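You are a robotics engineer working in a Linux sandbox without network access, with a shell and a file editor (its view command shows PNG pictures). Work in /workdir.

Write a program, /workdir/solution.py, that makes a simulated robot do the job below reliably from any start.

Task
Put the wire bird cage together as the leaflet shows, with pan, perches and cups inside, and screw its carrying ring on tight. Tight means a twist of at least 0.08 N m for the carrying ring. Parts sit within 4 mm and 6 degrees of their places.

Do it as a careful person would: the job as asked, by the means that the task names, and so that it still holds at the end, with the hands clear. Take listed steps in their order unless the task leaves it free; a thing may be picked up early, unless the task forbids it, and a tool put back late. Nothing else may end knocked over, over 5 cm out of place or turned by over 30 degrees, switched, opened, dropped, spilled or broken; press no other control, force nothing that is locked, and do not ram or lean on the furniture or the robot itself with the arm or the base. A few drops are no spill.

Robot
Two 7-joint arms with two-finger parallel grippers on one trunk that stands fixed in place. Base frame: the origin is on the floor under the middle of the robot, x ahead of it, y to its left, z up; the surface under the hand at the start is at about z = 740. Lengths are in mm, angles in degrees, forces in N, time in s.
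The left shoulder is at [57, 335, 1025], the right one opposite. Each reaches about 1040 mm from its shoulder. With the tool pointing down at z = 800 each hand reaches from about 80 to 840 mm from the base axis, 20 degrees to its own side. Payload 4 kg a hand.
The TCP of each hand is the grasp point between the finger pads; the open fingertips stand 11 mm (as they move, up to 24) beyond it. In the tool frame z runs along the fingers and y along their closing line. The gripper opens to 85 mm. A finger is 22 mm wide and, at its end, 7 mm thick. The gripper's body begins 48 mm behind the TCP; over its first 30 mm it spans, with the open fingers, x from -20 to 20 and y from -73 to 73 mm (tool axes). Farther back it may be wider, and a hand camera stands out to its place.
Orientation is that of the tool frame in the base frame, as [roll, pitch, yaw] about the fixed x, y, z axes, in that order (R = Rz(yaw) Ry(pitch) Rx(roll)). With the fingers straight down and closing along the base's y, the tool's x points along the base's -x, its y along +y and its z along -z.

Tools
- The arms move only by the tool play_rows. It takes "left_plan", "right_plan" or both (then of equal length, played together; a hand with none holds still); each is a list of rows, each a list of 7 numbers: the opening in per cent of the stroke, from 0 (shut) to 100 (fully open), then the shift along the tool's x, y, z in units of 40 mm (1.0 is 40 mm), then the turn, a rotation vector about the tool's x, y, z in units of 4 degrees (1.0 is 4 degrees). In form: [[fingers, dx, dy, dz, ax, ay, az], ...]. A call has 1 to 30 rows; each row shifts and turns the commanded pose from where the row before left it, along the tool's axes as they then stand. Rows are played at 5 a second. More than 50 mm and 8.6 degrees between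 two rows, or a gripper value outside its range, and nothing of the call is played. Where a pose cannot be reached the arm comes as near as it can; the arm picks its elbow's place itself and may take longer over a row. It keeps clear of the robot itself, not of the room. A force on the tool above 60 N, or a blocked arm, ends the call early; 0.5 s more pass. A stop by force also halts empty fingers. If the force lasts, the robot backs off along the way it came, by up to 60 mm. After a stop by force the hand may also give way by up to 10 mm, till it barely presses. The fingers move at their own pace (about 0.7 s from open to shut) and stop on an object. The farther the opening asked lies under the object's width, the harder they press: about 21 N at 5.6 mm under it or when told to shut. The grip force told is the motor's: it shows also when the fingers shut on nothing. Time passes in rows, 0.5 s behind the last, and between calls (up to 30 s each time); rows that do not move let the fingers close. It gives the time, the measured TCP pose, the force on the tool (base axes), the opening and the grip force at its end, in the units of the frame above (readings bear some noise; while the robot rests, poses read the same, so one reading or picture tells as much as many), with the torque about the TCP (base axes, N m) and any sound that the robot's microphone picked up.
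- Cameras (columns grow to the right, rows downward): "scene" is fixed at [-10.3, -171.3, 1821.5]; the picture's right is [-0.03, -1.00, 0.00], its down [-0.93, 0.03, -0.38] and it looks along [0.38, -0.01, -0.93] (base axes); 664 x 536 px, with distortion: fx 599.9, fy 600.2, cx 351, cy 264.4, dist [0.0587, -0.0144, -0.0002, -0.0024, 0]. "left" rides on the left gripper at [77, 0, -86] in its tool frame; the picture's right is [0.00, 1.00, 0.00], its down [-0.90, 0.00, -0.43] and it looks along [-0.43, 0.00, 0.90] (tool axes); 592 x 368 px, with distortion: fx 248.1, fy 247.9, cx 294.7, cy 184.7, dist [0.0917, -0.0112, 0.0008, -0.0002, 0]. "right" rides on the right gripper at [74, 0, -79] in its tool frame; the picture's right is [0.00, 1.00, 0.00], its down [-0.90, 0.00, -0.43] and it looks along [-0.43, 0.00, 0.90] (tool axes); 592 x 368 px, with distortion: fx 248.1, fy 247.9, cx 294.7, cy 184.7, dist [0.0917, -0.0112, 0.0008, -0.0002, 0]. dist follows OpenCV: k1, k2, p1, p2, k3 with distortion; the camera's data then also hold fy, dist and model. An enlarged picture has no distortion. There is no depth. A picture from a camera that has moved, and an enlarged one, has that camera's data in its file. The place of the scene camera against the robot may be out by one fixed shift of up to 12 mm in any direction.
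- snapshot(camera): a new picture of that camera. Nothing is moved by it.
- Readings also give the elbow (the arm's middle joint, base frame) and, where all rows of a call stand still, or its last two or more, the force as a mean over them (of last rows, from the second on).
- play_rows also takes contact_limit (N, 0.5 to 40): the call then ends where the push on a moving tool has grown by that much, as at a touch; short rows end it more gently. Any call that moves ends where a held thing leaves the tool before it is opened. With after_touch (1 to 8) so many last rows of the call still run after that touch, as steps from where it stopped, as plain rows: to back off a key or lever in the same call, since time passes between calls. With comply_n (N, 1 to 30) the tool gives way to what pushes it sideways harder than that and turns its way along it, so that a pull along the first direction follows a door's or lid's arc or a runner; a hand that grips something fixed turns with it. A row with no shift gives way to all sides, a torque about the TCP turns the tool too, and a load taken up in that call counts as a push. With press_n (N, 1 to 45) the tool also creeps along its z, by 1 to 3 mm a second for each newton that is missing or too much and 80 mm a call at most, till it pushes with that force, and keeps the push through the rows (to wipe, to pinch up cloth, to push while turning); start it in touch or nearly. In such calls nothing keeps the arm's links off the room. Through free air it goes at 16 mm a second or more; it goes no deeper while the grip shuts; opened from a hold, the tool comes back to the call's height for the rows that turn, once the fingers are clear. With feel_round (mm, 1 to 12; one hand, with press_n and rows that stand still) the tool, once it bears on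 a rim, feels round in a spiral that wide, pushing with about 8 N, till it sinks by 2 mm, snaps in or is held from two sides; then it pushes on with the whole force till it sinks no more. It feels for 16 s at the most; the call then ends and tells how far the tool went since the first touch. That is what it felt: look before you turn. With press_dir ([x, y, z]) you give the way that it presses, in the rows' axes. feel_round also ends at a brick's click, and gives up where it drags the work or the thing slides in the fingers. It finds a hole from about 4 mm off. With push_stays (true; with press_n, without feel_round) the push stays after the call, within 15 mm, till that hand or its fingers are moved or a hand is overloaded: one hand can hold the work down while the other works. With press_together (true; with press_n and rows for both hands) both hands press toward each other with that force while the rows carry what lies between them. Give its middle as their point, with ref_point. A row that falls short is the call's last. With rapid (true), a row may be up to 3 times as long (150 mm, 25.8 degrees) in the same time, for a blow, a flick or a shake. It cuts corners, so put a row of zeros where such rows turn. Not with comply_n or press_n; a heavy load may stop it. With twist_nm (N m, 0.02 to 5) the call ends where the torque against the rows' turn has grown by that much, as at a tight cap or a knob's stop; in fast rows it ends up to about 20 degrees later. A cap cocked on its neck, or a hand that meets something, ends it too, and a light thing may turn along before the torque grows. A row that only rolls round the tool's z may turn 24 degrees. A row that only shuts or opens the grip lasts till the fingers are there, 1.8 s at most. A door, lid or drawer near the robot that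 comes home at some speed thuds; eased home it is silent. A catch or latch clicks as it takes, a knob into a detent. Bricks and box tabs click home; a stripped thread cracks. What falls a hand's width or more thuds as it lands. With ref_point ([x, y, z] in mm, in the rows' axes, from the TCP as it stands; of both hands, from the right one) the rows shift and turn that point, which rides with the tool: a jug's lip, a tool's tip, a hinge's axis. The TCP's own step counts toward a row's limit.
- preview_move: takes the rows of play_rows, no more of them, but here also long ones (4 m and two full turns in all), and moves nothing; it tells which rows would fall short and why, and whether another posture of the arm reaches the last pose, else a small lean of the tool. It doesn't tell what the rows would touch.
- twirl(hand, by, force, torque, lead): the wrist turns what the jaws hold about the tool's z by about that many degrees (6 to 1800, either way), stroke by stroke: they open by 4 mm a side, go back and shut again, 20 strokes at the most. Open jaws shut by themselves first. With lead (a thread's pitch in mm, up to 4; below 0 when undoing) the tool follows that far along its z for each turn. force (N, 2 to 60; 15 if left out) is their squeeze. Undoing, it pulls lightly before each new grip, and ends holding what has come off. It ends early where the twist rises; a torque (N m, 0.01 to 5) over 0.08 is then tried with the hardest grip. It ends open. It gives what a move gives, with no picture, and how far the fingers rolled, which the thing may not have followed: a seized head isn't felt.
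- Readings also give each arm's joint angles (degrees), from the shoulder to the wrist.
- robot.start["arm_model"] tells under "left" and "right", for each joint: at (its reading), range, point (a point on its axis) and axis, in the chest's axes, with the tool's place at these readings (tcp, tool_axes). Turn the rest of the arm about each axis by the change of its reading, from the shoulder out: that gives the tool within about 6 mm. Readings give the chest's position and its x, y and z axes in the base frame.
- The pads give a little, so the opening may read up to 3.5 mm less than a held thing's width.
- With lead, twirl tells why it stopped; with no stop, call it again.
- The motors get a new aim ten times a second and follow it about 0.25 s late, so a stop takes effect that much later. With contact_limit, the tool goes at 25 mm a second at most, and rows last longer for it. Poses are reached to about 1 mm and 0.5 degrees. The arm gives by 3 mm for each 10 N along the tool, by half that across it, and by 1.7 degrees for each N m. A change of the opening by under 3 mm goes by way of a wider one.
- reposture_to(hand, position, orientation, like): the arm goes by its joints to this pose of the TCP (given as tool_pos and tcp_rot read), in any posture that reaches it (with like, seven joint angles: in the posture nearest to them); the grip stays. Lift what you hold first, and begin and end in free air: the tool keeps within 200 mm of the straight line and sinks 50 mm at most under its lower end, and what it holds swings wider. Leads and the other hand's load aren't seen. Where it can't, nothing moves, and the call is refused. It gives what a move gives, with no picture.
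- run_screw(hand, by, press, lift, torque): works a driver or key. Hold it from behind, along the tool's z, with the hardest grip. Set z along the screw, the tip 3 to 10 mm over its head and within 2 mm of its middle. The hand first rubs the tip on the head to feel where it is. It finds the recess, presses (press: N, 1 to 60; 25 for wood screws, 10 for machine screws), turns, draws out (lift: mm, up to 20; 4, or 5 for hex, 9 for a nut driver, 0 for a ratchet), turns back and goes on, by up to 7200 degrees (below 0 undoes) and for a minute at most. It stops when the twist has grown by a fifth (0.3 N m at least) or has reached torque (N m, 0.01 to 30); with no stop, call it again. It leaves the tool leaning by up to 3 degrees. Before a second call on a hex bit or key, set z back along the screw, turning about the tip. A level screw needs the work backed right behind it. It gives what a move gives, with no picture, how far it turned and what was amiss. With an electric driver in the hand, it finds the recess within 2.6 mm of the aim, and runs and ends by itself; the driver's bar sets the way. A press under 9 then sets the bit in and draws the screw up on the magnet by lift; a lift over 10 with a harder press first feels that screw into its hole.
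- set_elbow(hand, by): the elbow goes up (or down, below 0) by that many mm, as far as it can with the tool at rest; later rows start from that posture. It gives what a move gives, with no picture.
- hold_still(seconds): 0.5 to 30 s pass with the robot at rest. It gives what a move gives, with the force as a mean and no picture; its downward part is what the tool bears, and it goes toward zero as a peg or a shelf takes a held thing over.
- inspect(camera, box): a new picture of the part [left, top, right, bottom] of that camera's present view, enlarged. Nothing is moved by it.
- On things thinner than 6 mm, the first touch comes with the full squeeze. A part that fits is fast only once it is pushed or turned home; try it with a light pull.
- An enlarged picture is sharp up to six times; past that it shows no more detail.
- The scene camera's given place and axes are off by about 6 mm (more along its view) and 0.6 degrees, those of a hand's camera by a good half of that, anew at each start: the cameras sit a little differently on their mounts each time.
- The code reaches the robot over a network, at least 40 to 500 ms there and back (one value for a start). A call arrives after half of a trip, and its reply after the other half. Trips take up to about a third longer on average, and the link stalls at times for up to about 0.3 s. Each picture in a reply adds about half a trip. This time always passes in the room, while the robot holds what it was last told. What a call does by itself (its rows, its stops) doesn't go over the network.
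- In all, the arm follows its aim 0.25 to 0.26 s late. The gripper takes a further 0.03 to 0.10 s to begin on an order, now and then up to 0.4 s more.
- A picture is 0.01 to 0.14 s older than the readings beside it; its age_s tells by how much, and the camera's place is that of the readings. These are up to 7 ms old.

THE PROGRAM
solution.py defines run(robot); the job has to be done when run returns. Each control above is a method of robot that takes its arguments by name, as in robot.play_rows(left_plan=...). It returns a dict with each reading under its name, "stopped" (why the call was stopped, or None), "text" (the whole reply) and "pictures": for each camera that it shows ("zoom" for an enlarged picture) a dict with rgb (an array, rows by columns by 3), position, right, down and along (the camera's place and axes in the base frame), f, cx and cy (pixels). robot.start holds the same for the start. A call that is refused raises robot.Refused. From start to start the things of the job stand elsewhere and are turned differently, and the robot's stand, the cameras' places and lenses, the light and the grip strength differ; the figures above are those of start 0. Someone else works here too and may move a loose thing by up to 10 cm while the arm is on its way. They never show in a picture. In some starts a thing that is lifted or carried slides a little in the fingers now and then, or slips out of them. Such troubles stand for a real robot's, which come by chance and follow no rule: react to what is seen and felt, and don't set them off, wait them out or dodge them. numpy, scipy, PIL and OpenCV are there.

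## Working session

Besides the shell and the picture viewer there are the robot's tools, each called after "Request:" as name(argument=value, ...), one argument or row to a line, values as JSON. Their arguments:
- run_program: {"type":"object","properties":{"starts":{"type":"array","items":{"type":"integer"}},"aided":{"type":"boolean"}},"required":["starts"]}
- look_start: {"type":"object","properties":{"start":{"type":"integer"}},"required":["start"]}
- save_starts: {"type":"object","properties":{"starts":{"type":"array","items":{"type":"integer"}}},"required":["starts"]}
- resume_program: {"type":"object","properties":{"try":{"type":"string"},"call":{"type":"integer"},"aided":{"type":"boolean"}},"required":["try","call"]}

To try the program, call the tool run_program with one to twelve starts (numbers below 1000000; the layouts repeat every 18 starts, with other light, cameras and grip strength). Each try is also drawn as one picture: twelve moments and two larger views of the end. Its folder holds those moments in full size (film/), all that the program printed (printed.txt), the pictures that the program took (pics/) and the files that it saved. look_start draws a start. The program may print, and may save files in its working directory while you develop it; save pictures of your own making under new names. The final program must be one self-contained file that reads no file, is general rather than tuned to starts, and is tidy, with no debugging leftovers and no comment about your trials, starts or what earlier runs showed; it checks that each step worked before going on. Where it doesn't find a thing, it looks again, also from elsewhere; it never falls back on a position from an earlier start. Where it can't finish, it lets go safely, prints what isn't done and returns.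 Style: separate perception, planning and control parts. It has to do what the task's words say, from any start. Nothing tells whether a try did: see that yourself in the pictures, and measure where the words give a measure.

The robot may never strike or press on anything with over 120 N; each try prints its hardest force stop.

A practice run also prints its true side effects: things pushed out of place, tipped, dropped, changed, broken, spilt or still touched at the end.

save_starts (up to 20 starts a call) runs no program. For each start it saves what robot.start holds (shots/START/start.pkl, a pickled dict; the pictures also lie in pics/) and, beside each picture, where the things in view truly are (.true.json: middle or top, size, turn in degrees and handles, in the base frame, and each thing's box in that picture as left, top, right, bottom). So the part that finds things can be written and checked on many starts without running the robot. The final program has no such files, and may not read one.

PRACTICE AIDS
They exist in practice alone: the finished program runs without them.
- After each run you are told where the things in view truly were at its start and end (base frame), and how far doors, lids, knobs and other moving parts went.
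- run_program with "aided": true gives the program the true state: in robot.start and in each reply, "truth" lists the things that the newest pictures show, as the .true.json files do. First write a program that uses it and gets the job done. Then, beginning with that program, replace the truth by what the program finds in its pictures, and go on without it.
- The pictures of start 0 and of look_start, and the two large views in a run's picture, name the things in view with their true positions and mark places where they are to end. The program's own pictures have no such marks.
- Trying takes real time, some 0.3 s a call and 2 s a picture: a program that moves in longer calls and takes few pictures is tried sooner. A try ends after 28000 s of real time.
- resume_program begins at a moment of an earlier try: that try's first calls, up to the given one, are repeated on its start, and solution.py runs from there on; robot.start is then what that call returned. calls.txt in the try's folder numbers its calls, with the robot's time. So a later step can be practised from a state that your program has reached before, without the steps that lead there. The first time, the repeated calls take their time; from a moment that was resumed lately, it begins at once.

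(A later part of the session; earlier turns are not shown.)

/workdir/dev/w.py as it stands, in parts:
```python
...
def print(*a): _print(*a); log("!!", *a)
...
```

Request:
run_program(
  starts=[122,123,124,125,126,127,128,129,131,133,134,137],
)

```text
start 122: the program ran to its end; ended at 837 s after 425 calls; force stops 0; side effects: none; picture: runs/036_start122/film.png
truly, at the start (base frame, mm): cage base middle [369.0, -164.0, 818.0], turned -23.0 degrees; tin pan middle [322.0, -435.0, 758.0], turned -87.0 degrees; cage roof middle [495.0, -436.0, 791.0], turned -87.0 degrees; long cage wall middle [568.0, 154.0, 819.0], turned -91.0 degrees; long cage wall middle [498.0, 155.0, 819.0], turned -91.0 degrees; ringed cage wall middle [420.0, 156.0, 817.0], turned -91.0 degrees; cage door wall middle [324.0, 158.0, 819.0], turned -91.0 degrees; wooden perch middle [352.0, 51.0, 764.0], turned -91.0 degrees; blue feed cup middle [314.0, -700.0, 756.0], turned -143.0 degrees; wooden perch middle [351.0, 8.0, 764.0], turned -91.0 degrees; blue feed cup middle [569.0, -736.0, 756.0], turned 10.0 degrees; carrying ring middle [559.0, -637.0, 765.0], turned -159.0 degrees; parts board middle [434.0, 121.0, 755.0], turned -91.0 degrees; leaflet middle [757.0, -166.0, 873.0], turned -87.0 degrees; parts board middle [422.0, -465.0, 744.0], turned -87.0 degrees
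truly, at the end (base frame, mm): cage base middle [369.0, -163.0, 818.0], turned -24.0 degrees; tin pan middle [370.0, -162.0, 763.0], turned -23.0 degrees; cage roof middle [370.0, -163.0, 930.0], turned -24.0 degrees; long cage wall middle [396.0, -102.0, 824.0], turned 156.0 degrees; long cage wall middle [343.0, -224.0, 824.0], turned -24.0 degrees; ringed cage wall middle [296.0, -131.0, 824.0], turned -114.0 degrees; cage door wall middle [461.0, -203.0, 824.0], turned 66.0 degrees; wooden perch middle [406.0, -179.0, 846.0], turned 156.0 degrees; blue feed cup middle [311.0, -104.0, 855.0], turned -46.0 degrees; wooden perch middle [333.0, -147.0, 846.0], turned -24.0 degrees; blue feed cup middle [286.0, -160.0, 855.0], turned 77.0 degrees; carrying ring middle [370.0, -163.0, 989.0], turned -69.0 degrees; parts board middle [422.0, -465.0, 744.0], turned -87.0 degrees

start 123: the program ran to its end; ended at 787 s after 408 calls; force stops 0; side effects: none; picture: runs/036_start123/film.png
truly, at the start (base frame, mm): cage base middle [443.0, -68.0, 818.0], turned -84.0 degrees; tin pan middle [298.0, -383.0, 758.0], turned -80.0 degrees; cage roof middle [570.0, -447.0, 791.0], turned 153.0 degrees; long cage wall middle [558.0, 271.0, 819.0], turned -91.0 degrees; long cage wall middle [488.0, 272.0, 819.0], turned -91.0 degrees; ringed cage wall middle [410.0, 273.0, 817.0], turned -91.0 degrees; cage door wall middle [314.0, 274.0, 819.0], turned -91.0 degrees; wooden perch middle [343.0, 167.0, 764.0], turned -91.0 degrees; blue feed cup middle [326.0, -619.0, 756.0], turned 80.0 degrees; wooden perch middle [343.0, 124.0, 764.0], turned -91.0 degrees; blue feed cup middle [292.0, -112.0, 756.0], turned 82.0 degrees; carrying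 ring middle [504.0, -612.0, 765.0], turned -123.0 degrees; parts board middle [424.0, 238.0, 755.0], turned -91.0 degrees; leaflet middle [728.0, -42.0, 873.0], turned -96.0 degrees
truly, at the end (base frame, mm): cage base middle [443.0, -68.0, 818.0], turned -84.0 degrees; tin pan middle [442.0, -68.0, 763.0], turned -84.0 degrees; cage roof middle [444.0, -67.0, 930.0], turned -84.0 degrees; long cage wall middle [378.0, -75.0, 824.0], turned -84.0 degrees; long cage wall middle [509.0, -61.0, 824.0], turned 96.0 degrees; ringed cage wall middle [451.0, -148.0, 824.0], turned 6.0 degrees; cage door wall middle [433.0, 32.0, 824.0], turned -174.0 degrees; wooden perch middle [439.0, -28.0, 846.0], turned -84.0 degrees; blue feed cup middle [481.0, -141.0, 855.0], turned 147.0 degrees; wooden perch middle [447.0, -108.0, 846.0], turned -84.0 degrees; blue feed cup middle [421.0, -148.0, 855.0], turned 134.0 degrees; carrying ring middle [444.0, -67.0, 989.0], turned 125.0 degrees; parts board middle [425.0, -370.0, 744.0], turned -90.0 degrees

start 124: the program ran to its end; ended at 843 s after 428 calls; force stops 0; side effects: none; picture: runs/036_start124/film.png
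truly, at the start (base frame, mm): cage base middle [461.0, -170.0, 818.0], turned -90.0 degrees; tin pan middle [328.0, -378.0, 758.0], turned -177.0 degrees; cage roof middle [519.0, -426.0, 791.0], turned -89.0 degrees; long cage wall middle [565.0, 156.0, 819.0], turned -95.0 degrees; long cage wall middle [495.0, 162.0, 819.0], turned -95.0 degrees; ringed cage wall middle [418.0, 169.0, 817.0], turned -95.0 degrees; cage door wall middle [322.0, 177.0, 819.0], turned -95.0 degrees; wooden perch middle [343.0, 68.0, 764.0], turned -95.0 degrees; blue feed cup middle [264.0, -584.0, 757.0], turned -107.0 degrees; wooden perch middle [340.0, 25.0, 764.0], turned -95.0 degrees; blue feed cup middle [316.0, -656.0, 756.0], turned 84.0 degrees; carrying ring middle [494.0, -698.0, 765.0], turned -4.0 degrees; parts board middle [429.0, 133.0, 755.0], turned -95.0 degrees; leaflet middle [745.0, -138.0, 873.0], turned -88.0 degrees; parts board middle [445.0, -453.0, 744.0], turned -89.0 degrees
truly, at the end (base frame, mm): cage base middle [463.0, -170.0, 818.0], turned -90.0 degrees; tin pan middle [462.0, -170.0, 763.0], turned -90.0 degrees; cage roof middle [464.0, -169.0, 930.0], turned -90.0 degrees; long cage wall middle [397.0, -169.0, 824.0], turned -90.0 degrees; long cage wall middle [530.0, -169.0, 824.0], turned 90.0 degrees; ringed cage wall middle [463.0, -250.0, 824.0], turned 0.0 degrees; cage door wall middle [463.0, -70.0, 824.0], turned -180.0 degrees; wooden perch middle [463.0, -130.0, 846.0], turned -90.0 degrees; blue feed cup middle [434.0, -248.0, 855.0], turned 156.0 degrees; wooden perch middle [464.0, -210.0, 846.0], turned -90.0 degrees; blue feed cup middle [493.0, -246.0, 855.0], turned 143.0 degrees; carrying ring middle [464.0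, -169.0, 989.0], turned 105.0 degrees; parts board middle [445.0, -453.0, 744.0], turned -89.0 degrees

start 125: the program ran to its end; ended at 566 s after 279 calls; force stops 0; side effects: none; picture: runs/036_start125/film.png
truly, at the start (base frame, mm): cage base middle [568.0, -165.0, 818.0], turned -88.0 degrees; tin pan middle [427.0, -435.0, 758.0], turned -90.0 degrees; cage roof middle [600.0, -445.0, 791.0], turned -90.0 degrees; long cage wall middle [650.0, 162.0, 819.0], turned -88.0 degrees; long cage wall middle [580.0, 160.0, 819.0], turned -88.0 degrees; ringed cage wall middle [502.0, 158.0, 817.0], turned -88.0 degrees; cage door wall middle [406.0, 155.0, 819.0], turned -88.0 degrees; wooden perch middle [440.0, 49.0, 764.0], turned -88.0 degrees; blue feed cup middle [623.0, -664.0, 756.0], turned -63.0 degrees; wooden perch middle [441.0, 6.0, 764.0], turned -88.0 degrees; blue feed cup middle [404.0, -249.0, 756.0], turned 29.0 degrees; carrying ring middle [432.0, -649.0, 765.0], turned -37.0 degrees; parts board middle [518.0, 123.0, 755.0], turned -88.0 degrees; parts board middle [525.0, -470.0, 744.0], turned -90.0 degrees; leaflet middle [873.0, -120.0, 873.0], turned -87.0 degrees
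truly, at the end (base frame, mm): cage base middle [661.0, -194.0, 818.0], turned -87.0 degrees; tin pan middle [660.0, -194.0, 763.0], turned -87.0 degrees; cage roof middle [600.0, -445.0, 791.0], turned -90.0 degrees; long cage wall middle [650.0, 162.0, 819.0], turned -88.0 degrees; long cage wall middle [595.0, -197.0, 824.0], turned -87.0 degrees; ringed cage wall middle [502.0, 158.0, 817.0], turned -88.0 degrees; cage door wall middle [406.0, 155.0, 819.0], turned -88.0 degrees; wooden perch middle [440.0, 49.0, 764.0], turned -88.0 degrees; blue feed cup middle [623.0, -664.0, 756.0], turned -63.0 degrees; wooden perch middle [441.0, 6.0, 764.0], turned -88.0 degrees; blue feed cup middle [404.0, -249.0, 756.0], turned 29.0 degrees; carrying ring middle [432.0, -649.0, 765.0], turned -37.0 degrees; parts board middle [525.0, -470.0, 744.0], turned -90.0 degrees
Setback: the base is not where it was.
Setback: the long wall lies where no hand can take it to its place.
Setback: the long wall lies where no hand can take it to its place.
Setback: the long wall lies where no hand can take it to its place.
Setback: the long wall lies where no hand can take it to its place.
Setback: the long wall lies where no hand can take it to its place.
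Setback: the long wall lies where no hand can take it to its place.
Setback: the long wall lies where no hand can take it to its place.
Setback: the long wall lies where no hand can take it to its place.
Setback: the long wall lies where no hand can take it to its place.
Setback: the long wall lies where no hand can take it to its place.
Giving up because the long wall lies where no hand can take it to its place. Not fitted: door wall, ringed wall, long wall, perch, perch, roof, cup, cup, carrying ring.

start 126: the program ran to its end; ended at 817 s after 435 calls; force stops 0; side effects: none; picture: runs/036_start126/film.png
truly, at the start (base frame, mm): cage base middle [468.0, -182.0, 818.0], turned -94.0 degrees; tin pan middle [327.0, -435.0, 758.0], turned -90.0 degrees; cage roof middle [534.0, -520.0, 791.0], turned -175.0 degrees; long cage wall middle [568.0, 143.0, 819.0], turned -98.0 degrees; long cage wall middle [499.0, 152.0, 819.0], turned -98.0 degrees; ringed cage wall middle [422.0, 163.0, 817.0], turned -98.0 degrees; cage door wall middle [327.0, 175.0, 819.0], turned -98.0 degrees; wooden perch middle [342.0, 65.0, 764.0], turned -98.0 degrees; blue feed cup middle [301.0, -643.0, 756.0], turned -180.0 degrees; wooden perch middle [336.0, 23.0, 764.0], turned -98.0 degrees; blue feed cup middle [285.0, -187.0, 756.0], turned -51.0 degrees; carrying ring middle [538.0, -713.0, 765.0], turned 26.0 degrees; parts board middle [431.0, 126.0, 755.0], turned -98.0 degrees; leaflet middle [738.0, -155.0, 873.0], turned -87.0 degrees; parts board middle [425.0, -470.0, 744.0], turned -90.0 degrees
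truly, at the end (base frame, mm): cage base middle [468.0, -182.0, 818.0], turned -94.0 degrees; tin pan middle [467.0, -182.0, 763.0], turned -95.0 degrees; cage roof middle [468.0, -181.0, 930.0], turned -94.0 degrees; long cage wall middle [402.0, -177.0, 824.0], turned -94.0 degrees; long cage wall middle [534.0, -186.0, 824.0], turned 86.0 degrees; ringed cage wall middle [463.0, -261.0, 824.0], turned -4.0 degrees; cage door wall middle [475.0, -82.0, 824.0], turned 176.0 degrees; wooden perch middle [472.0, -142.0, 846.0], turned -94.0 degrees; blue feed cup middle [433.0, -256.0, 855.0], turned -131.0 degrees; wooden perch middle [467.0, -221.0, 846.0], turned -94.0 degrees; blue feed cup middle [493.0, -260.0, 855.0], turned -81.0 degrees; carrying ring middle [468.0, -181.0, 989.0], turned 115.0 degrees; parts board middle [425.0, -470.0, 744.0], turned -90.0 degrees

start 127: the program ran to its end; ended at 807 s after 461 calls; force stops 0; side effects: none; picture: runs/036_start127/film.png
truly, at the start (base frame, mm): cage base middle [532.0, -153.0, 818.0], turned -174.0 degrees; tin pan middle [377.0, -385.0, 758.0], turned -90.0 degrees; cage roof middle [550.0, -395.0, 791.0], turned -90.0 degrees; long cage wall middle [604.0, 208.0, 819.0], turned -95.0 degrees; long cage wall middle [534.0, 214.0, 819.0], turned -95.0 degrees; ringed cage wall middle [457.0, 222.0, 817.0], turned -95.0 degrees; cage door wall middle [361.0, 231.0, 819.0], turned -95.0 degrees; wooden perch middle [381.0, 121.0, 764.0], turned -95.0 degrees; blue feed cup middle [341.0, -618.0, 756.0], turned -104.0 degrees; wooden perch middle [377.0, 78.0, 764.0], turned -95.0 degrees; blue feed cup middle [365.0, -529.0, 765.0], turned -165.0 degrees; carrying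 ring middle [651.0, -609.0, 765.0], turned 166.0 degrees; parts board middle [467.0, 185.0, 755.0], turned -95.0 degrees; leaflet middle [795.0, -148.0, 873.0], turned -89.0 degrees; parts board middle [475.0, -420.0, 744.0], turned -90.0 degrees
truly, at the end (base frame, mm): cage base middle [532.0, -153.0, 818.0], turned -174.0 degrees; tin pan middle [532.0, -152.0, 763.0], turned 6.0 degrees; cage roof middle [533.0, -153.0, 930.0], turned 6.0 degrees; long cage wall middle [540.0, -219.0, 824.0], turned 6.0 degrees; long cage wall middle [525.0, -88.0, 824.0], turned -174.0 degrees; ringed cage wall middle [612.0, -145.0, 824.0], turned 96.0 degrees; cage door wall middle [433.0, -165.0, 824.0], turned -84.0 degrees; wooden perch middle [572.0, -149.0, 846.0], turned -173.0 degrees; blue feed cup middle [613.0, -175.0, 855.0], turned -43.0 degrees; wooden perch middle [492.0, -157.0, 846.0], turned -173.0 degrees; blue feed cup middle [606.0, -115.0, 855.0], turned -111.0 degrees; carrying ring middle [533.0, -153.0, 989.0], turned -69.0 degrees; parts board middle [475.0, -420.0, 744.0], turned -90.0 degrees
Setback: the pan has slid in the fingers.

start 128: the program ran to its end; ended at 715 s after 404 calls; force stops 0; side effects: none; picture: runs/036_start128/film.png
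truly, at the start (base frame, mm): cage base middle [449.0, -84.0, 818.0], turned -91.0 degrees; tin pan middle [342.0, -364.0, 758.0], turned -85.0 degrees; cage roof middle [575.0, -454.0, 789.0], turned 76.0 degrees; long cage wall middle [577.0, 297.0, 819.0], turned -88.0 degrees; long cage wall middle [507.0, 294.0, 819.0], turned -88.0 degrees; ringed cage wall middle [290.0, 5.0, 761.0], turned 85.0 degrees; cage door wall middle [334.0, 288.0, 819.0], turned -88.0 degrees; wooden perch middle [368.0, 182.0, 764.0], turned -88.0 degrees; blue feed cup middle [292.0, -159.0, 756.0], turned 20.0 degrees; wooden perch middle [369.0, 139.0, 764.0], turned -88.0 degrees; blue feed cup middle [391.0, -616.0, 756.0], turned 124.0 degrees; carrying ring middle [306.0, -546.0, 774.0], turned 23.0 degrees; parts board middle [445.0, 257.0, 755.0], turned -88.0 degrees; leaflet middle [764.0, -27.0, 873.0], turned -90.0 degrees; parts board middle [443.0, -390.0, 744.0], turned -85.0 degrees
truly, at the end (base frame, mm): cage base middle [449.0, -84.0, 818.0], turned -91.0 degrees; tin pan middle [449.0, -83.0, 763.0], turned -91.0 degrees; cage roof middle [575.0, -454.0, 789.0], turned 76.0 degrees; long cage wall middle [384.0, -82.0, 824.0], turned -91.0 degrees; long cage wall middle [516.0, -86.0, 824.0], turned 89.0 degrees; ringed cage wall middle [291.0, 11.0, 761.0], turned 85.0 degrees; cage door wall middle [451.0, 16.0, 824.0], turned 179.0 degrees; wooden perch middle [368.0, 182.0, 764.0], turned -88.0 degrees; blue feed cup middle [292.0, -159.0, 756.0], turned 20.0 degrees; wooden perch middle [369.0, 139.0, 764.0], turned -88.0 degrees; blue feed cup middle [391.0, -616.0, 756.0], turned 124.0 degrees; carrying ring middle [306.0, -546.0, 774.0],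 turned 23.0 degrees; parts board middle [445.0, 257.0, 755.0], turned -88.0 degrees; parts board middle [443.0, -390.0, 744.0], turned -85.0 degrees
Setback: the ringed wall is not between the fingers.
Setback: the ringed wall is not between the fingers.
Setback: the ringed wall is not between the fingers.
Setback: the ringed wall is not between the fingers.
Setback: the ringed wall is not between the fingers.
Setback: the ringed wall is not between the fingers.
Setback: the ringed wall is not between the fingers.
Setback: the ringed wall is not between the fingers.
Setback: the ringed wall is not between the fingers.
Setback: the ringed wall is not between the fingers.
Giving up because the ringed wall is not between the fingers. Not fitted: ringed wall, perch, perch, roof, cup, cup, carrying ring.

start 129: the program ran to its end; ended at 842 s after 448 calls; force stops 0; side effects: cage long is still touched; picture: runs/036_start129/film.png
truly, at the start (base frame, mm): cage base middle [395.0, -168.0, 818.0], turned -164.0 degrees; tin pan middle [351.0, -469.0, 758.0], turned -93.0 degrees; cage roof middle [567.0, -619.0, 789.0], turned 61.0 degrees; long cage wall middle [563.0, 176.0, 819.0], turned -89.0 degrees; long cage wall middle [493.0, 175.0, 819.0], turned -89.0 degrees; ringed cage wall middle [415.0, 174.0, 817.0], turned -89.0 degrees; cage door wall middle [319.0, 172.0, 819.0], turned -89.0 degrees; wooden perch middle [351.0, 66.0, 764.0], turned -89.0 degrees; blue feed cup middle [298.0, -640.0, 765.0], turned 13.0 degrees; wooden perch middle [352.0, 23.0, 764.0], turned -89.0 degrees; blue feed cup middle [380.0, -673.0, 756.0], turned 34.0 degrees; carrying ring middle [226.0, -453.0, 765.0], turned -89.0 degrees; parts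 board middle [430.0, 139.0, 755.0], turned -89.0 degrees; leaflet middle [754.0, -180.0, 873.0], turned -95.0 degrees; parts board middle [447.0, -509.0, 744.0], turned -93.0 degrees
truly, at the end (base frame, mm): cage base middle [398.0, -168.0, 818.0], turned -164.0 degrees; tin pan middle [398.0, -168.0, 763.0], turned 16.0 degrees; cage roof middle [567.0, -619.0, 789.0], turned 61.0 degrees; long cage wall middle [459.0, -506.0, 1055.0], turned 0.0 degrees; long cage wall middle [380.0, -105.0, 824.0], turned -164.0 degrees; ringed cage wall middle [415.0, 174.0, 817.0], turned -89.0 degrees; cage door wall middle [319.0, 173.0, 819.0], turned -89.0 degrees; wooden perch middle [351.0, 66.0, 764.0], turned -89.0 degrees; blue feed cup middle [298.0, -640.0, 765.0], turned 13.0 degrees; wooden perch middle [352.0, 23.0, 764.0], turned -89.0 degrees; blue feed cup middle [380.0, -673.0, 756.0], turned 34.0 degrees; carrying ring middle [226.0, -453.0, 765.0], turned -89.0 degrees; parts board middle [447.0, -509.0, 744.0], turned -93.0 degrees
Setback: the long wall does not go in.
Setback: the long wall does not go in.
Setback: the long wall does not go in.
Setback: the left hand has met something.
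Setback: the left hand has met something.
Setback: the long wall is not where it was.
Setback: the long wall cannot be got at.
Setback: the long wall does not go in.
Setback: the long wall does not go in.
Setback: the right hand has met something.
Giving up because the right hand has met something. Not fitted: door wall, ringed wall, long wall, perch, perch, roof, cup, cup, carrying ring.

start 131: the program ran to its end; ended at 778 s after 455 calls; force stops 0; side effects: none; picture: runs/036_start131/film.png
truly, at the start (base frame, mm): cage base middle [579.0, -26.0, 818.0], turned 179.0 degrees; tin pan middle [419.0, -378.0, 758.0], turned -86.0 degrees; cage roof middle [593.0, -376.0, 791.0], turned -86.0 degrees; long cage wall middle [652.0, 283.0, 819.0], turned -87.0 degrees; long cage wall middle [582.0, 280.0, 819.0], turned -87.0 degrees; ringed cage wall middle [504.0, 276.0, 817.0], turned -87.0 degrees; cage door wall middle [408.0, 271.0, 819.0], turned -87.0 degrees; wooden perch middle [444.0, 166.0, 764.0], turned -87.0 degrees; blue feed cup middle [518.0, -616.0, 756.0], turned -161.0 degrees; wooden perch middle [446.0, 123.0, 764.0], turned -87.0 degrees; blue feed cup middle [699.0, -592.0, 756.0], turned 70.0 degrees; carrying ring middle [546.0, -547.0, 774.0], turned -105.0 degrees; parts board middle [520.0, 242.0, 755.0], turned -87.0 degrees
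truly, at the end (base frame, mm): cage base middle [579.0, -27.0, 818.0], turned 179.0 degrees; tin pan middle [579.0, -27.0, 763.0], turned -1.0 degrees; cage roof middle [579.0, -28.0, 930.0], turned -1.0 degrees; long cage wall middle [578.0, -93.0, 824.0], turned -1.0 degrees; long cage wall middle [581.0, 40.0, 824.0], turned 179.0 degrees; ringed cage wall middle [499.0, -25.0, 824.0], turned -91.0 degrees; cage door wall middle [679.0, -29.0, 824.0], turned 89.0 degrees; wooden perch middle [539.0, -25.0, 846.0], turned 179.0 degrees; blue feed cup middle [503.0, 5.0, 855.0], turned -76.0 degrees; wooden perch middle [619.0, -26.0, 846.0], turned 179.0 degrees; blue feed cup middle [502.0, -55.0, 855.0], turned 119.0 degrees; carrying ring middle [579.0, -28.0, 989.0], turned -60.0 degrees; parts board middle [519.0, -406.0, 744.0], turned -86.0 degrees
Setback: the roof is not where it was.

start 133: the program ran to its end; ended at 964 s after 459 calls; force stops 0; side effects: none; picture: runs/036_start133/film.png
truly, at the start (base frame, mm): cage base middle [380.0, -169.0, 818.0], turned -163.0 degrees; tin pan middle [351.0, -429.0, 758.0], turned -90.0 degrees; cage roof middle [524.0, -440.0, 791.0], turned -90.0 degrees; long cage wall middle [576.0, 152.0, 819.0], turned -95.0 degrees; long cage wall middle [506.0, 158.0, 819.0], turned -95.0 degrees; ringed cage wall middle [428.0, 165.0, 817.0], turned -95.0 degrees; cage door wall middle [333.0, 173.0, 819.0], turned -95.0 degrees; wooden perch middle [353.0, 64.0, 764.0], turned -95.0 degrees; blue feed cup middle [380.0, -574.0, 765.0], turned -91.0 degrees; wooden perch middle [350.0, 21.0, 764.0], turned -95.0 degrees; blue feed cup middle [442.0, -687.0, 756.0], turned 127.0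 degrees; carrying ring middle [436.0, -647.0, 756.0], turned 28.0 degrees; leaflet middle [769.0, -205.0, 873.0], turned -89.0 degrees; parts board middle [439.0, 129.0, 755.0], turned -95.0 degrees; parts board middle [449.0, -464.0, 744.0], turned -90.0 degrees
truly, at the end (base frame, mm): cage base middle [381.0, -168.0, 818.0], turned -163.0 degrees; tin pan middle [381.0, -167.0, 763.0], turned 17.0 degrees; cage roof middle [381.0, -168.0, 930.0], turned 17.0 degrees; long cage wall middle [361.0, -105.0, 824.0], turned -163.0 degrees; long cage wall middle [399.0, -231.0, 824.0], turned 17.0 degrees; ringed cage wall middle [304.0, -192.0, 824.0], turned -73.0 degrees; cage door wall middle [476.0, -139.0, 824.0], turned 107.0 degrees; wooden perch middle [419.0, -157.0, 846.0], turned -163.0 degrees; blue feed cup middle [317.0, -219.0, 855.0], turned -27.0 degrees; wooden perch middle [342.0, -180.0, 846.0], turned -163.0 degrees; blue feed cup middle [298.0, -162.0, 855.0], turned -145.0 degrees; carrying ring middle [381.0, -168.0, 989.0], turned 120.0 degrees; parts board middle [449.0, -464.0, 744.0], turned -90.0 degrees

start 134: the program ran to its end; ended at 919 s after 473 calls; force stops 0; side effects: none; picture: runs/036_start134/film.png
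truly, at the start (base frame, mm): cage base middle [463.0, -165.0, 818.0], turned 169.0 degrees; tin pan middle [346.0, -440.0, 758.0], turned -93.0 degrees; cage roof middle [518.0, -460.0, 791.0], turned -93.0 degrees; long cage wall middle [551.0, 177.0, 819.0], turned -82.0 degrees; long cage wall middle [481.0, 168.0, 819.0], turned -82.0 degrees; ringed cage wall middle [404.0, 158.0, 817.0], turned -82.0 degrees; cage door wall middle [309.0, 145.0, 819.0], turned -82.0 degrees; wooden perch middle [353.0, 43.0, 764.0], turned -82.0 degrees; blue feed cup middle [245.0, -566.0, 756.0], turned -23.0 degrees; wooden perch middle [358.0, 0.0, 764.0], turned -82.0 degrees; blue feed cup middle [387.0, -648.0, 756.0], turned 55.0 degrees; carrying ring middle [436.0, -706.0, 765.0], turned 39.0 degrees; parts board middle [423.0, 125.0, 755.0], turned -82.0 degrees; leaflet middle [770.0, -184.0, 873.0], turned -95.0 degrees
truly, at the end (base frame, mm): cage base middle [464.0, -165.0, 818.0], turned 169.0 degrees; tin pan middle [464.0, -166.0, 763.0], turned -10.0 degrees; cage roof middle [464.0, -165.0, 930.0], turned -11.0 degrees; long cage wall middle [452.0, -230.0, 824.0], turned -11.0 degrees; long cage wall middle [476.0, -100.0, 824.0], turned 169.0 degrees; ringed cage wall middle [385.0, -150.0, 824.0], turned -101.0 degrees; cage door wall middle [562.0, -183.0, 824.0], turned 79.0 degrees; wooden perch middle [503.0, -172.0, 846.0], turned 169.0 degrees; blue feed cup middle [382.0, -180.0, 855.0], turned -47.0 degrees; wooden perch middle [424.0, -158.0, 846.0], turned 169.0 degrees; blue feed cup middle [394.0, -121.0, 855.0], turned -36.0 degrees; carrying ring middle [464.0, -165.0, 989.0], turned -72.0 degrees; parts board middle [442.0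, -481.0, 744.0], turned -93.0 degrees
Setback: the cup is not between the fingers.

start 137: the program ran to its end; ended at 873 s after 487 calls; force stops 0; side effects: none; picture: runs/036_start137/film.png
truly, at the start (base frame, mm): cage base middle [481.0, -165.0, 818.0], turned 32.0 degrees; tin pan middle [439.0, -465.0, 758.0], turned -84.0 degrees; cage roof middle [612.0, -457.0, 791.0], turned -84.0 degrees; long cage wall middle [660.0, 167.0, 819.0], turned -90.0 degrees; long cage wall middle [590.0, 167.0, 819.0], turned -90.0 degrees; ringed cage wall middle [512.0, 166.0, 817.0], turned -90.0 degrees; cage door wall middle [416.0, 165.0, 819.0], turned -90.0 degrees; wooden perch middle [447.0, 59.0, 764.0], turned -90.0 degrees; blue feed cup middle [659.0, -605.0, 765.0], turned -141.0 degrees; wooden perch middle [447.0, 16.0, 764.0], turned -90.0 degrees; blue feed cup middle [446.0, -642.0, 765.0], turned -160.0 degrees; carrying ring middle [384.0, -700.0, 748.0], turned -171.0 degrees; parts board middle [527.0, 131.0, 755.0], turned -90.0 degrees
truly, at the end (base frame, mm): cage base middle [481.0, -165.0, 818.0], turned 32.0 degrees; tin pan middle [480.0, -164.0, 763.0], turned -148.0 degrees; cage roof middle [481.0, -165.0, 930.0], turned 31.0 degrees; long cage wall middle [516.0, -221.0, 824.0], turned 32.0 degrees; long cage wall middle [447.0, -108.0, 824.0], turned -148.0 degrees; ringed cage wall middle [413.0, -207.0, 824.0], turned -58.0 degrees; cage door wall middle [566.0, -112.0, 824.0], turned 122.0 degrees; wooden perch middle [515.0, -143.0, 846.0], turned -148.0 degrees; blue feed cup middle [400.0, -180.0, 855.0], turned -52.0 degrees; wooden perch middle [447.0, -185.0, 846.0], turned -148.0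 degrees; blue feed cup middle [432.0, -231.0, 855.0], turned -112.0 degrees; carrying ring middle [481.0, -165.0, 989.0], turned -73.0 degrees; parts board middle [540.0, -489.0, 744.0], turned -84.0 degrees
Setback: the perch has slipped out of the fingers.
```

```bash
cd /workdir && cat dev/lg2.sh; grep -n "##\|!!\|>>" runs/036_start129/log.txt | grep -v thing | cut -c1-220 | sed -n 1,140p
```

```text
#!/bin/bash
# dev/lg2.sh RUN from to : raw line numbers, condensed
f=$(ls /workdir/runs/$1*/log.txt)
sed -n "${2:-1},${3:-\$}p" $f | grep -v -E " inspect | every row is in reach" | sed -E 's/ +(left|right) joints allow a turn[^|]*//; s/play_rows //; s/_plan//; s/, .comply_n.: 30.0/,S/; s/contact_limit/cl/; s/\[.v[0-9]+_(c[0-9]+[lr]).*/\1/; s/ M\[[^]]*\]//; s/, .press_dir.: \[[^]]*\]//; s/stopped in row ([0-9]+) \([a-z]+ hand\):/r\1/; s/the force on the tool changed by as much.*/touch/' | { [ -n "$J" ] && cat || sed -E 's/ J\[[^]]*\]//'; } | tr -d "'" | cut -c1-${W:-190}
1:>> calibrate cpu 0
4:## calibrated True
5:>> calibrate cpu 1
8:## calibrated True
9:>> survey cpu 1
31:>> take_stock cpu 10
73:>> search cup    cpu 24
74:>> examine cup  cpu 26
86:>> search cup    cpu 28
87:>> examine cup  cpu 31
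99:>> search carrying ring    cpu 33
100:>> examine carrying ring  cpu 36
126:>> choose  cpu 38
127:## plan pan right grip 1 cost 1.11 from [ 349.34 -469.49  748.51] yaw 87.22 lean 0.50 to [ 0.  0. 14.] yaw 0.00 lean 0.00
128:>> pick cpu 38
137:>> set_in cpu 38
156:>> lower cpu 42
159:## landed [-0.05 -0.18 -0.54 -0.13 -0.15  0.08] [-0.6 -0.4  3.3]
163:## centre 0.95 [-0.89  1.07  0.  ]
167:>> check cpu 42
171:## check pan 0.98 [ 0.41  0.52 -0.59 -0.24 -0.33  0.51]
172:## DONE call 82 t 134.7 real 309
173:>> choose  cpu 42
174:## plan long wall left grip 4 cost 0.47 from [553.49 155.68 750.51] yaw -88.67 lean 7.97 to [ 0. 70. 14.] yaw 180.00 lean 0.00
175:>> pick cpu 42
185:>> set_in cpu 43
210:>> lower cpu 51
212:## felt at [ -1.23  -0.6  142.93  -0.06   0.18   0.08]
223:## stuck [-22.88  -0.19 129.61   0.2    9.01   1.75]
239:>> lower cpu 55
241:## felt at [  0.37   0.09 141.01  -0.46   0.35  -0.11]
246:## stuck [-14.62  -0.51 132.45  -0.93   6.9    0.49]
260:>> lower cpu 58
262:## felt at [ -0.82   0.84 141.26  -0.25   0.1    0.15]
273:## stuck [-13.38   1.17 133.82   0.32   5.31  -0.71]
275:!! Setback: the long wall does not go in.
276:>> recover cpu 59
278:>> set_in cpu 59
296:>> lower cpu 62
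298:## felt at [  0.19   0.39 140.9   -0.37   0.44  -0.28]
303:## stuck [-12.81   0.28 133.12  -0.49   5.85   1.28]
320:>> lower cpu 65
322:## felt at [  0.15  -0.18 140.02  -0.52   0.67   0.16]
327:## stuck [ -8.94   0.24 135.95  -0.29   4.15   1.46]
342:>> lower cpu 67
344:## felt at [  0.58   0.06 140.93   0.24   0.27  -0.16]
349:## stuck [-15.21   0.74 130.74   0.63   7.64   2.39]
351:!! Setback: the long wall does not go in.
352:>> recover cpu 68
354:>> set_in cpu 68
372:>> lower cpu 70
374:## felt at [  0.68  -0.61 140.43  -0.22   0.21  -0.24]
379:## stuck [-13.51   0.47 132.3   -0.25   6.27   1.15]
394:>> lower cpu 73
396:## felt at [ -0.25   0.65 140.39  -0.2    0.54  -0.05]
401:## stuck [-16.19   0.64 131.39   0.07   7.48   0.59]
419:>> lower cpu 75
421:## felt at [ -0.05  -0.25 141.03  -0.21   0.19  -0.25]
432:## stuck [-16.07   3.32 130.61   0.7    7.62   1.02]
434:!! Setback: the long wall does not go in.
435:>> recover cpu 77
437:>> put_down  cpu 77
444:>> recover cpu 78
446:>> put_down  cpu 78
453:>> recover cpu 78
455:>> put_down  cpu 78
464:>> choose  cpu 78
465:## plan long wall left grip 0 cost 0.49 from [555.21 151.73 750.51] yaw -85.01 lean 7.80 to [ 0. 70. 14.] yaw 180.00 lean 0.00
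466:>> pick cpu 78
471:!! Setback: the long wall is not where it was.
472:>> recover cpu 79
473:>> find long wall cpu 79
486:>> search long wall    cpu 82
487:>> examine long wall  cpu 84
503:>> choose  cpu 88
504:## plan long wall left grip 4 cost 0.43 from [483.94 175.4  751.79] yaw -89.28 lean 4.34 to [ 0. 70. 14.] yaw 180.00 lean 0.00
505:>> pick cpu 89
515:>> set_in cpu 89
532:>> lower cpu 92
537:## landed [-1.77  0.21 -0.13 -0.1   0.05 -0.06] [-1.2  0.7  4.5]
541:>> check cpu 92
545:## check long wall 0.94 [-0.83 -0.32  0.04 -0.06  0.05 -0.33]
546:## DONE call 291 t 522.8 real 952
547:>> choose  cpu 93
548:## plan long wall left grip H7 cost 2.30 from [687.56 188.45 747.78] yaw 93.79 lean 77.39 to [ 380.   -200.    981.18] yaw 150.00 lean 0.00
549:>> pick cpu 94
558:>> hand_over cpu 95
563:>> pick cpu 95
577:!! Setback: the long wall cannot be got at.
578:>> recover cpu 97
580:>> hand_over cpu 97
591:>> pick cpu 99
607:>> set_in cpu 100
634:>> lower cpu 105
648:## landed [ 0.23  0.22 11.05  0.11  0.13 -0.05] [-1.1  0.1  3. ]
649:## stuck [ 0.23  0.22 11.05  0.11  0.13 -0.05]
678:>> lower cpu 119
692:## landed [-0.34  0.8  11.74  0.02  0.02  0.21] [-0.2 -0.1  3.2]
693:## stuck [-0.34  0.8  11.74  0.02  0.02  0.21]
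716:>> lower cpu 133
730:## landed [-1.89  2.18 11.18  0.64  0.35 -0.68] [-0.8  0.7  2.4]
731:## stuck [-1.89  2.18 11.18  0.64  0.35 -0.68]
733:!! Setback: the long wall does not go in.
734:>> recover cpu 135
736:>> set_in cpu 135
762:>> lower cpu 140
776:## landed [ 0.6   1.54 10.78  0.6  -0.6  -0.12] [-0.7 -0.6  3.4]
777:## stuck [ 0.6   1.54 10.78  0.6  -0.6  -0.12]
805:>> lower cpu 153
819:## landed [-2.12  2.14 10.74  0.67  0.53 -0.18] [-0.9 -0.4  5.4]
820:## stuck [-2.12  2.14 10.74  0.67  0.53 -0.18]
843:>> lower cpu 166
857:## landed [ 1.86  3.81 12.25  1.22 -0.71  1.09] [-0.5  0.1  2.6]
858:## stuck [ 1.86  3.81 12.25  1.22 -0.71  1.09]
860:!! Setback: the long wall does not go in.
861:>> recover cpu 168
863:>> set_in cpu 168
880:>> stand_down cpu 171
884:>> put_down  cpu 171
```

View /workdir/runs/036_start129/film.png

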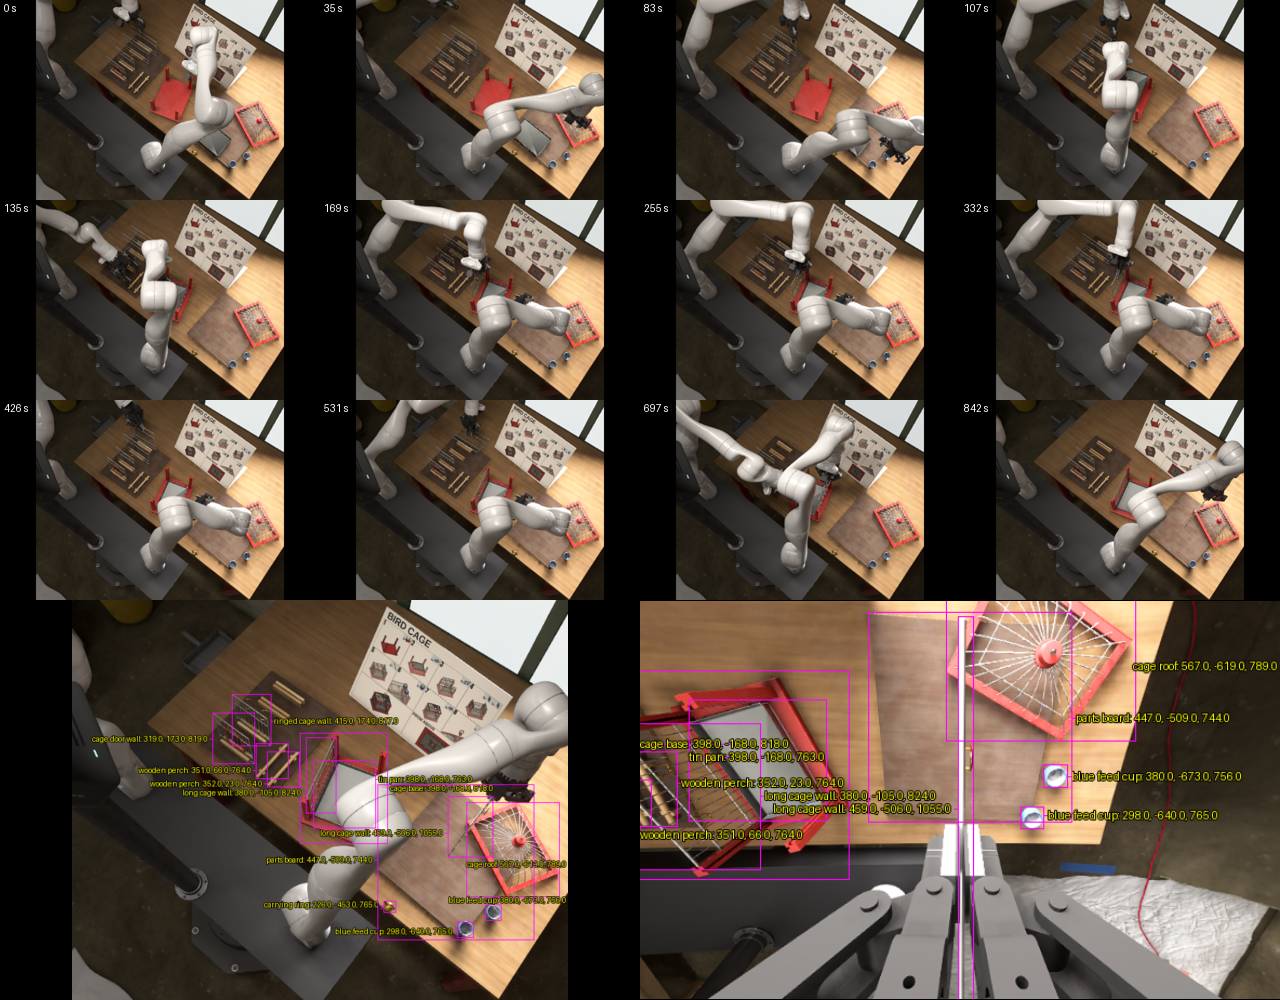

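```bash
cd /workdir && W=230 dev/lg2.sh 036_start129 174 275
```

```text
## plan long wall left grip 4 cost 0.47 from [553.49 155.68 750.51] yaw -88.67 lean 7.97 to [ 0. 70. 14.] yaw 180.00 lean 0.00
>> pick cpu 42
84 142.9 {left: 30}  l [513.0, 178.6, 954.0] [175.4, -6.6, -87.2] F[1.0, -0.4, -0.9] gap 27.9
85 143.9 {left: 1}  l [513.8, 179.3, 954.4] [175.3, -6.6, -88.6] F[-0.4, 0.2, -0.1] gap 27.9
  fit 54 LONG_WALL q=0.63 n=600 [554.29 156.59 749.1 ] yaw -89.69 lean 5.38 moved [-1.05  0.92 -1.22  0.12  3.45 -0.75] c86l
87 146.3 {left: 6,S}  l [568.0, 166.0, 918.7] [175.7, -3.1, -89.5] F[0.4, -1.0, -0.1] gap 27.9
88 148.1 {left: 5,S, cl: 4}  l [564.4, 164.5, 891.7] [175.7, -3.1, -89.5] F[0.3, -0.9, 1.2] gap 27.9
89 149.5 {left: 1}  l [564.5, 164.4, 891.9] [175.7, -3.1, -89.4] F[-0.4, 0.4, -0.6] gap 2.7
90 151.4 {left: 6,S}  l [564.1, 164.3, 957.6] [175.8, -3.2, -89.5] F[-0.4, -0.6, -0.4] gap 2.5
>> set_in cpu 43
92 155.2 {right: 13}  r [480.8, -499.9, 1141.1] [-179.9, -0.1, 0.3] F[-0.2, -0.1, -0.2] gap 7.7
94 160.4 {left: 18}  l [374.9, -99.7, 1062.4] [-179.9, -0.2, -164.0] F[0.7, -0.4, -0.9] gap 2.5
96 163.9 {right: 10}  r [478.3, -216.2, 1045.2] [-179.9, 29.6, -47.6] F[0.1, 0.5, 0.1] gap 85.3
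  fit 55 LONG_WALL q=0.82 n=600 [380.51 -98.48 922.32] yaw -163.65 lean 2.70 moved [-5.97 -0.19  2.82 -0.1   3.04  0.64] c97r
  fit 56 BASE q=0.91 n=600 [ 395.15 -168.27  741.74] yaw 16.16 lean 0.03 moved [ 0.39 -1.04  0.05 -0.   -0.11  0.12] c97r
98 165.6 {left: 2,S}  l [376.2, -100.1, 1045.5] [-179.9, -2.8, -164.0] F[0.8, 0.5, 0.0] gap 2.5
102 169.4 {right: 9}  r [352.1, -315.3, 1010.3] [-179.8, 44.5, -96.0] F[-0.1, 0.5, -1.8] gap 85.3
  fit 57 LONG_WALL q=0.78 n=1734 [ 376.62 -101.26  904.66] yaw -164.27 lean 0.37 moved [-0.76  0.63 -0.06 -0.03  0.16 -0.62] c99r
  fit 58 LONG_WALL q=0.78 n=1738 [ 376.63 -101.27  904.67] yaw -164.28 lean 0.37 moved [-0.76  0.64 -0.05  0.    0.17 -0.63] c99r
  fit 59 LONG_WALL q=0.82 n=1777 [ 376.64 -101.32  903.33] yaw -164.25 lean 0.36 moved [ 25.67   0.53   1.34   0.13 -11.85  -0.62] c99r
  fit 60 LONG_WALL q=0.66 n=1787 [ 376.52 -102.7   903.72] yaw -163.77 lean 0.30 moved [-26.6    2.13   1.71   0.34  12.    -0.11] c99r
  fit 61 LONG_WALL q=0.81 n=1777 [ 376.64 -101.32  903.32] yaw -164.25 lean 0.35 moved [-1.07  0.68  4.59  0.15  0.15 -0.6 ] c99r
  fit 62 LONG_WALL q=0.68 n=1848 [ 376.73 -101.3   900.82] yaw -164.29 lean 0.53 moved [ 24.56   0.53   4.67   0.14 -11.67  -0.66] c99r
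  fit 63 LONG_WALL q=0.69 n=1841 [ 376.65 -101.33  901.08] yaw -164.28 lean 0.33 moved [-26.7    0.85   5.15   0.13  12.12  -0.6 ] c99r
  fit 64 BASE q=0.96 n=1462 [ 395.55 -168.94  740.98] yaw 15.75 lean 0.09 moved [ 0.2  -0.76 -0.76  0.02 -0.07 -0.41] c99r
>> lower cpu 51
105 177.6 {left: 4,S, cl: 3}  l [377.4, -99.6, 1038.7] [-179.9, -2.9, -163.9] F[0.1, 0.8, -0.9] gap 2.5 STOP r3 touch
## felt at [ -1.23  -0.6  142.93  -0.06   0.18   0.08]
106 194.9 {left: 3, press_n: 4, feel_round: 2}  l [377.9, -100.7, 1024.7] [-179.8, -0.3, -162.3] F[1.5, 0.9, 3.5] gap 2.5| the left tool went since the first touch: [1.4, -0.6, -12.6]
  fit 65 LONG_WALL q=0.76 n=600 [397.74 -96.02 885.05] yaw -162.14 lean 9.08 moved [-14.32   0.09   0.24   0.22   6.22   0.42] c107r
  fit 66 LONG_WALL q=0.77 n=600 [397.75 -96.05 885.12] yaw -162.07 lean 9.15 moved [-14.33   0.12   0.31   0.1    6.29   0.48] c107r
  fit 67 LONG_WALL q=0.78 n=600 [397.77 -96.04 885.12] yaw -162.09 lean 9.16 moved [12.04  0.24  0.1   0.12 -5.7   0.44] c107r
  fit 68 LONG_WALL q=0.30 n=600 [ 364.2  -105.88  886.48] yaw -162.50 lean 7.50 moved [-5.37 -0.67  1.79 -0.27  1.64  0.12] c107r
  fit 69 LONG_WALL q=0.77 n=600 [397.77 -95.94 885.08] yaw -162.10 lean 9.16 moved [-14.71  -0.     6.26   0.08   6.3    0.46] c107r
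  fit 70 LONG_WALL q=0.77 n=600 [397.79 -95.96 885.1 ] yaw -162.09 lean 9.17 moved [10.44  0.15  5.86  0.1  -5.7   0.44] c107r
  fit 71 LONG_WALL q=0.58 n=600 [398.74 -98.25 876.51] yaw -161.79 lean 8.79 moved [-40.83   2.34   3.46   0.91  17.88   0.66] c107r
  fit 72 BASE q=0.89 n=600 [ 395.32 -169.55  741.31] yaw 16.10 lean 0.11 moved [-0.39 -0.52  0.33  0.05  0.02  0.35] c107r
## stuck [-22.88  -0.19 129.61   0.2    9.01   1.75]
108 197.9 {left: 3,S}  l [377.9, -100.8, 1042.9] [-179.7, -0.7, -161.4] F[-0.1, -0.2, -1.1] gap 2.5
  fit 73 LONG_WALL q=0.82 n=600 [396.79 -96.94 903.53] yaw -161.05 lean 8.67 moved [ 0.14  0.55  0.44 -0.02 -0.01  0.17] c109r
  fit 74 BASE q=0.89 n=600 [ 395.23 -169.68  741.34] yaw 16.12 lean 0.11 moved [-0.12 -0.1   0.03 -0.01 -0.01  0.02] c109r
110 200.1 {left: 4,S}  l [377.2, -100.4, 1045.0] [179.9, -9.4, -164.2] F[-0.4, 0.3, -0.8] gap 2.5
114 204.1 {right: 9}  r [478.9, -219.1, 1043.8] [180.0, 29.5, -48.0] F[-0.7, 0.4, -0.2] gap 85.3
  fit 75 LONG_WALL q=0.88 n=1717 [ 376.05 -101.79  903.84] yaw -164.15 lean 0.64 moved [-0.37 -0.5  -0.38 -0.33  0.42 -0.24] c111r
  fit 76 BASE q=0.99 n=1504 [ 395.35 -169.53  741.59] yaw 16.06 lean 0.06 moved [ 0.15  0.11  0.25 -0.13  0.04 -0.05] c111r
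117 207.1 {left: 1,S}  l [377.8, -101.7, 1045.9] [179.9, -9.3, -164.2] F[-0.5, 0.5, -0.4] gap 2.5
118 208.0 {left: 1,S}  l [376.9, -100.6, 1045.5] [179.9, -9.3, -164.2] F[-0.2, -0.6, -2.4] gap 2.5
>> lower cpu 55
119 209.3 {left: 4,S, cl: 3}  l [377.0, -101.0, 1037.6] [179.9, -9.4, -164.1] F[0.2, -1.1, -0.6] gap 2.5 STOP r4 touch
## felt at [  0.37   0.09 141.01  -0.46   0.35  -0.11]
120 214.4 {left: 3, press_n: 4, feel_round: 2}  l [376.4, -102.1, 1027.5] [179.4, -4.4, -163.6] F[0.0, 0.0, -0.6] gap 2.5 STOP r3 it sank and bears again, or is held from two sides; the commanded pose is now the measured one| the 
  fit 77 LONG_WALL q=0.84 n=600 [390.34 -96.82 887.94] yaw -163.49 lean 7.05 moved [-4.45 -0.83  0.7   0.01  1.6   0.17] c121r
  fit 78 BASE q=0.91 n=600 [ 396.05 -168.61  741.5 ] yaw 16.07 lean 0.09 moved [ 0.93  0.69 -0.09  0.02 -0.05  0.  ] c121r
## stuck [-14.62  -0.51 132.45  -0.93   6.9    0.49]
122 216.6 {left: 3,S}  l [375.7, -102.7, 1044.4] [179.4, -4.5, -163.7] F[-1.0, -0.1, -0.6] gap 2.5
  fit 79 LONG_WALL q=0.84 n=600 [389.57 -97.25 904.88] yaw -163.47 lean 6.88 moved [-0.22 -0.21  0.04  0.09 -0.06  0.12] c123r
  fit 80 BASE q=0.91 n=600 [ 396.14 -168.62  741.67] yaw 16.06 lean 0.11 moved [ 0.08 -0.04  0.17  0.02 -0.02 -0.  ] c123r
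124 218.6 {left: 3,S}  l [378.4, -99.7, 1044.6] [-179.7, -11.2, -164.3] F[-0.2, 1.2, -1.0] gap 2.5
128 222.4 {right: 9}  r [352.9, -315.8, 1007.9] [-179.6, 44.7, -95.8] F[1.3, -0.7, -0.3] gap 85.3
  fit 81 LONG_WALL q=0.86 n=1742 [ 376.69 -101.54  903.81] yaw -164.08 lean 0.25 moved [-0.04  0.04 -0.49 -0.28  0.02 -0.18] c125r
  fit 82 BASE q=0.97 n=1496 [ 395.45 -168.78  741.5 ] yaw 15.87 lean 0.06 moved [-0.7   0.03 -0.17 -0.04  0.07 -0.2 ] c125r
>> lower cpu 58
131 225.7 {left: 4,S, cl: 3}  l [378.4, -100.7, 1037.5] [-179.7, -11.2, -164.2] F[0.0, -0.4, -0.6] gap 2.5 STOP r3 touch
## felt at [ -0.82   0.84 141.26  -0.25   0.1    0.15]
132 240.0 {left: 3, press_n: 4, feel_round: 2}  l [379.0, -100.7, 1028.9] [-179.7, -9.9, -165.0] F[-0.9, 0.2, 1.1] gap 2.5 STOP r3 it sank and bears again, or is held from two sides; the commanded pose is now the measured one| the
  fit 83 LONG_WALL q=0.78 n=600 [388.83 -99.86 889.24] yaw -164.61 lean 5.34 moved [-8.04  0.89  0.93  0.43  3.89  0.17] c133r
  fit 84 LONG_WALL q=0.78 n=600 [388.81 -99.79 889.23] yaw -164.60 lean 5.34 moved [-8.04  0.82  0.92  0.35  3.89  0.18] c133r
  fit 85 LONG_WALL q=0.77 n=600 [388.8  -99.81 889.25] yaw -164.63 lean 5.35 moved [18.19  0.76  1.78  0.28 -8.09  0.08] c133r
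  fit 86 LONG_WALL q=0.67 n=600 [ 388.92 -101.98  886.84] yaw -164.24 lean 5.21 moved [-33.84   3.01   3.13   1.2   15.68   0.51] c133r
  fit 87 LONG_WALL q=0.78 n=600 [388.8  -99.76 889.21] yaw -164.61 lean 5.34 moved [-9.22  0.74  6.78  0.33  3.89  0.17] c133r
  fit 88 LONG_WALL q=0.77 n=600 [388.8  -99.82 889.25] yaw -164.61 lean 5.36 moved [15.81  0.72  7.28  0.27 -8.08  0.1 ] c133r
  fit 89 LONG_WALL q=0.57 n=600 [ 389.52 -101.8   880.44] yaw -164.24 lean 5.23 moved [-35.56   2.96   2.95   1.13  15.71   0.51] c133r
  fit 90 BASE q=0.86 n=600 [ 395.07 -169.6   741.37] yaw 16.09 lean 0.04 moved [-0.59 -0.67 -0.13  0.09  0.02  0.23] c133r
## stuck [-13.38   1.17 133.82   0.32   5.31  -0.71]
134 243.2 {left: 3,S}  l [378.6, -100.8, 1044.3] [-179.6, -10.0, -165.1] F[0.8, 0.4, -0.8] gap 2.5
!! Setback: the long wall does not go in.
```

```bash
cd /workdir && ls runs/036_start129/fits | sed -n 50,84p | tr '\n' ' '; python3 -c "
from PIL import Image
for n in ['054','055','075','076','077']:
    import glob
    f=glob.glob('runs/036_start129/fits/'+n+'*')[0]; print(f, Image.open(f).size)"
```

```text
024_?.jpg 025.pkl 025_?.jpg 026.pkl 026_PERCH.jpg 027.pkl 027_PERCH.jpg 028.pkl 028_ROOF.jpg 029.pkl 029_PAN.jpg 030.pkl 030_CUP.jpg 031.pkl 031_CUP.jpg 032.pkl 032_CUP.jpg 033.pkl 033_CUP.jpg 034.pkl 034_CUP.jpg 035.pkl 035_CUP.jpg 036.pkl 036_CUP.jpg 037.pkl 037_CUP.jpg 038.pkl 038_CUP.jpg 039.pkl 039_CUP.jpg 040.pkl 040_RING.jpg 041.pkl 041_RING.jpg runs/036_start129/fits/054_LONG_WALL.jpg (592, 373)
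runs/036_start129/fits/055_LONG_WALL.jpg (592, 373)Traceback (most recent call last):
  File "<string>", line 5, in <module>
    f=glob.glob('runs/036_start129/fits/'+n+'*')[0]; print(f, Image.open(f).size)
                                                              ~~~~~~~~~~^^^
    raise UnidentifiedImageError(msg)
PIL.UnidentifiedImageError: cannot identify image file 'runs/036_start129/fits/075.pkl'
```

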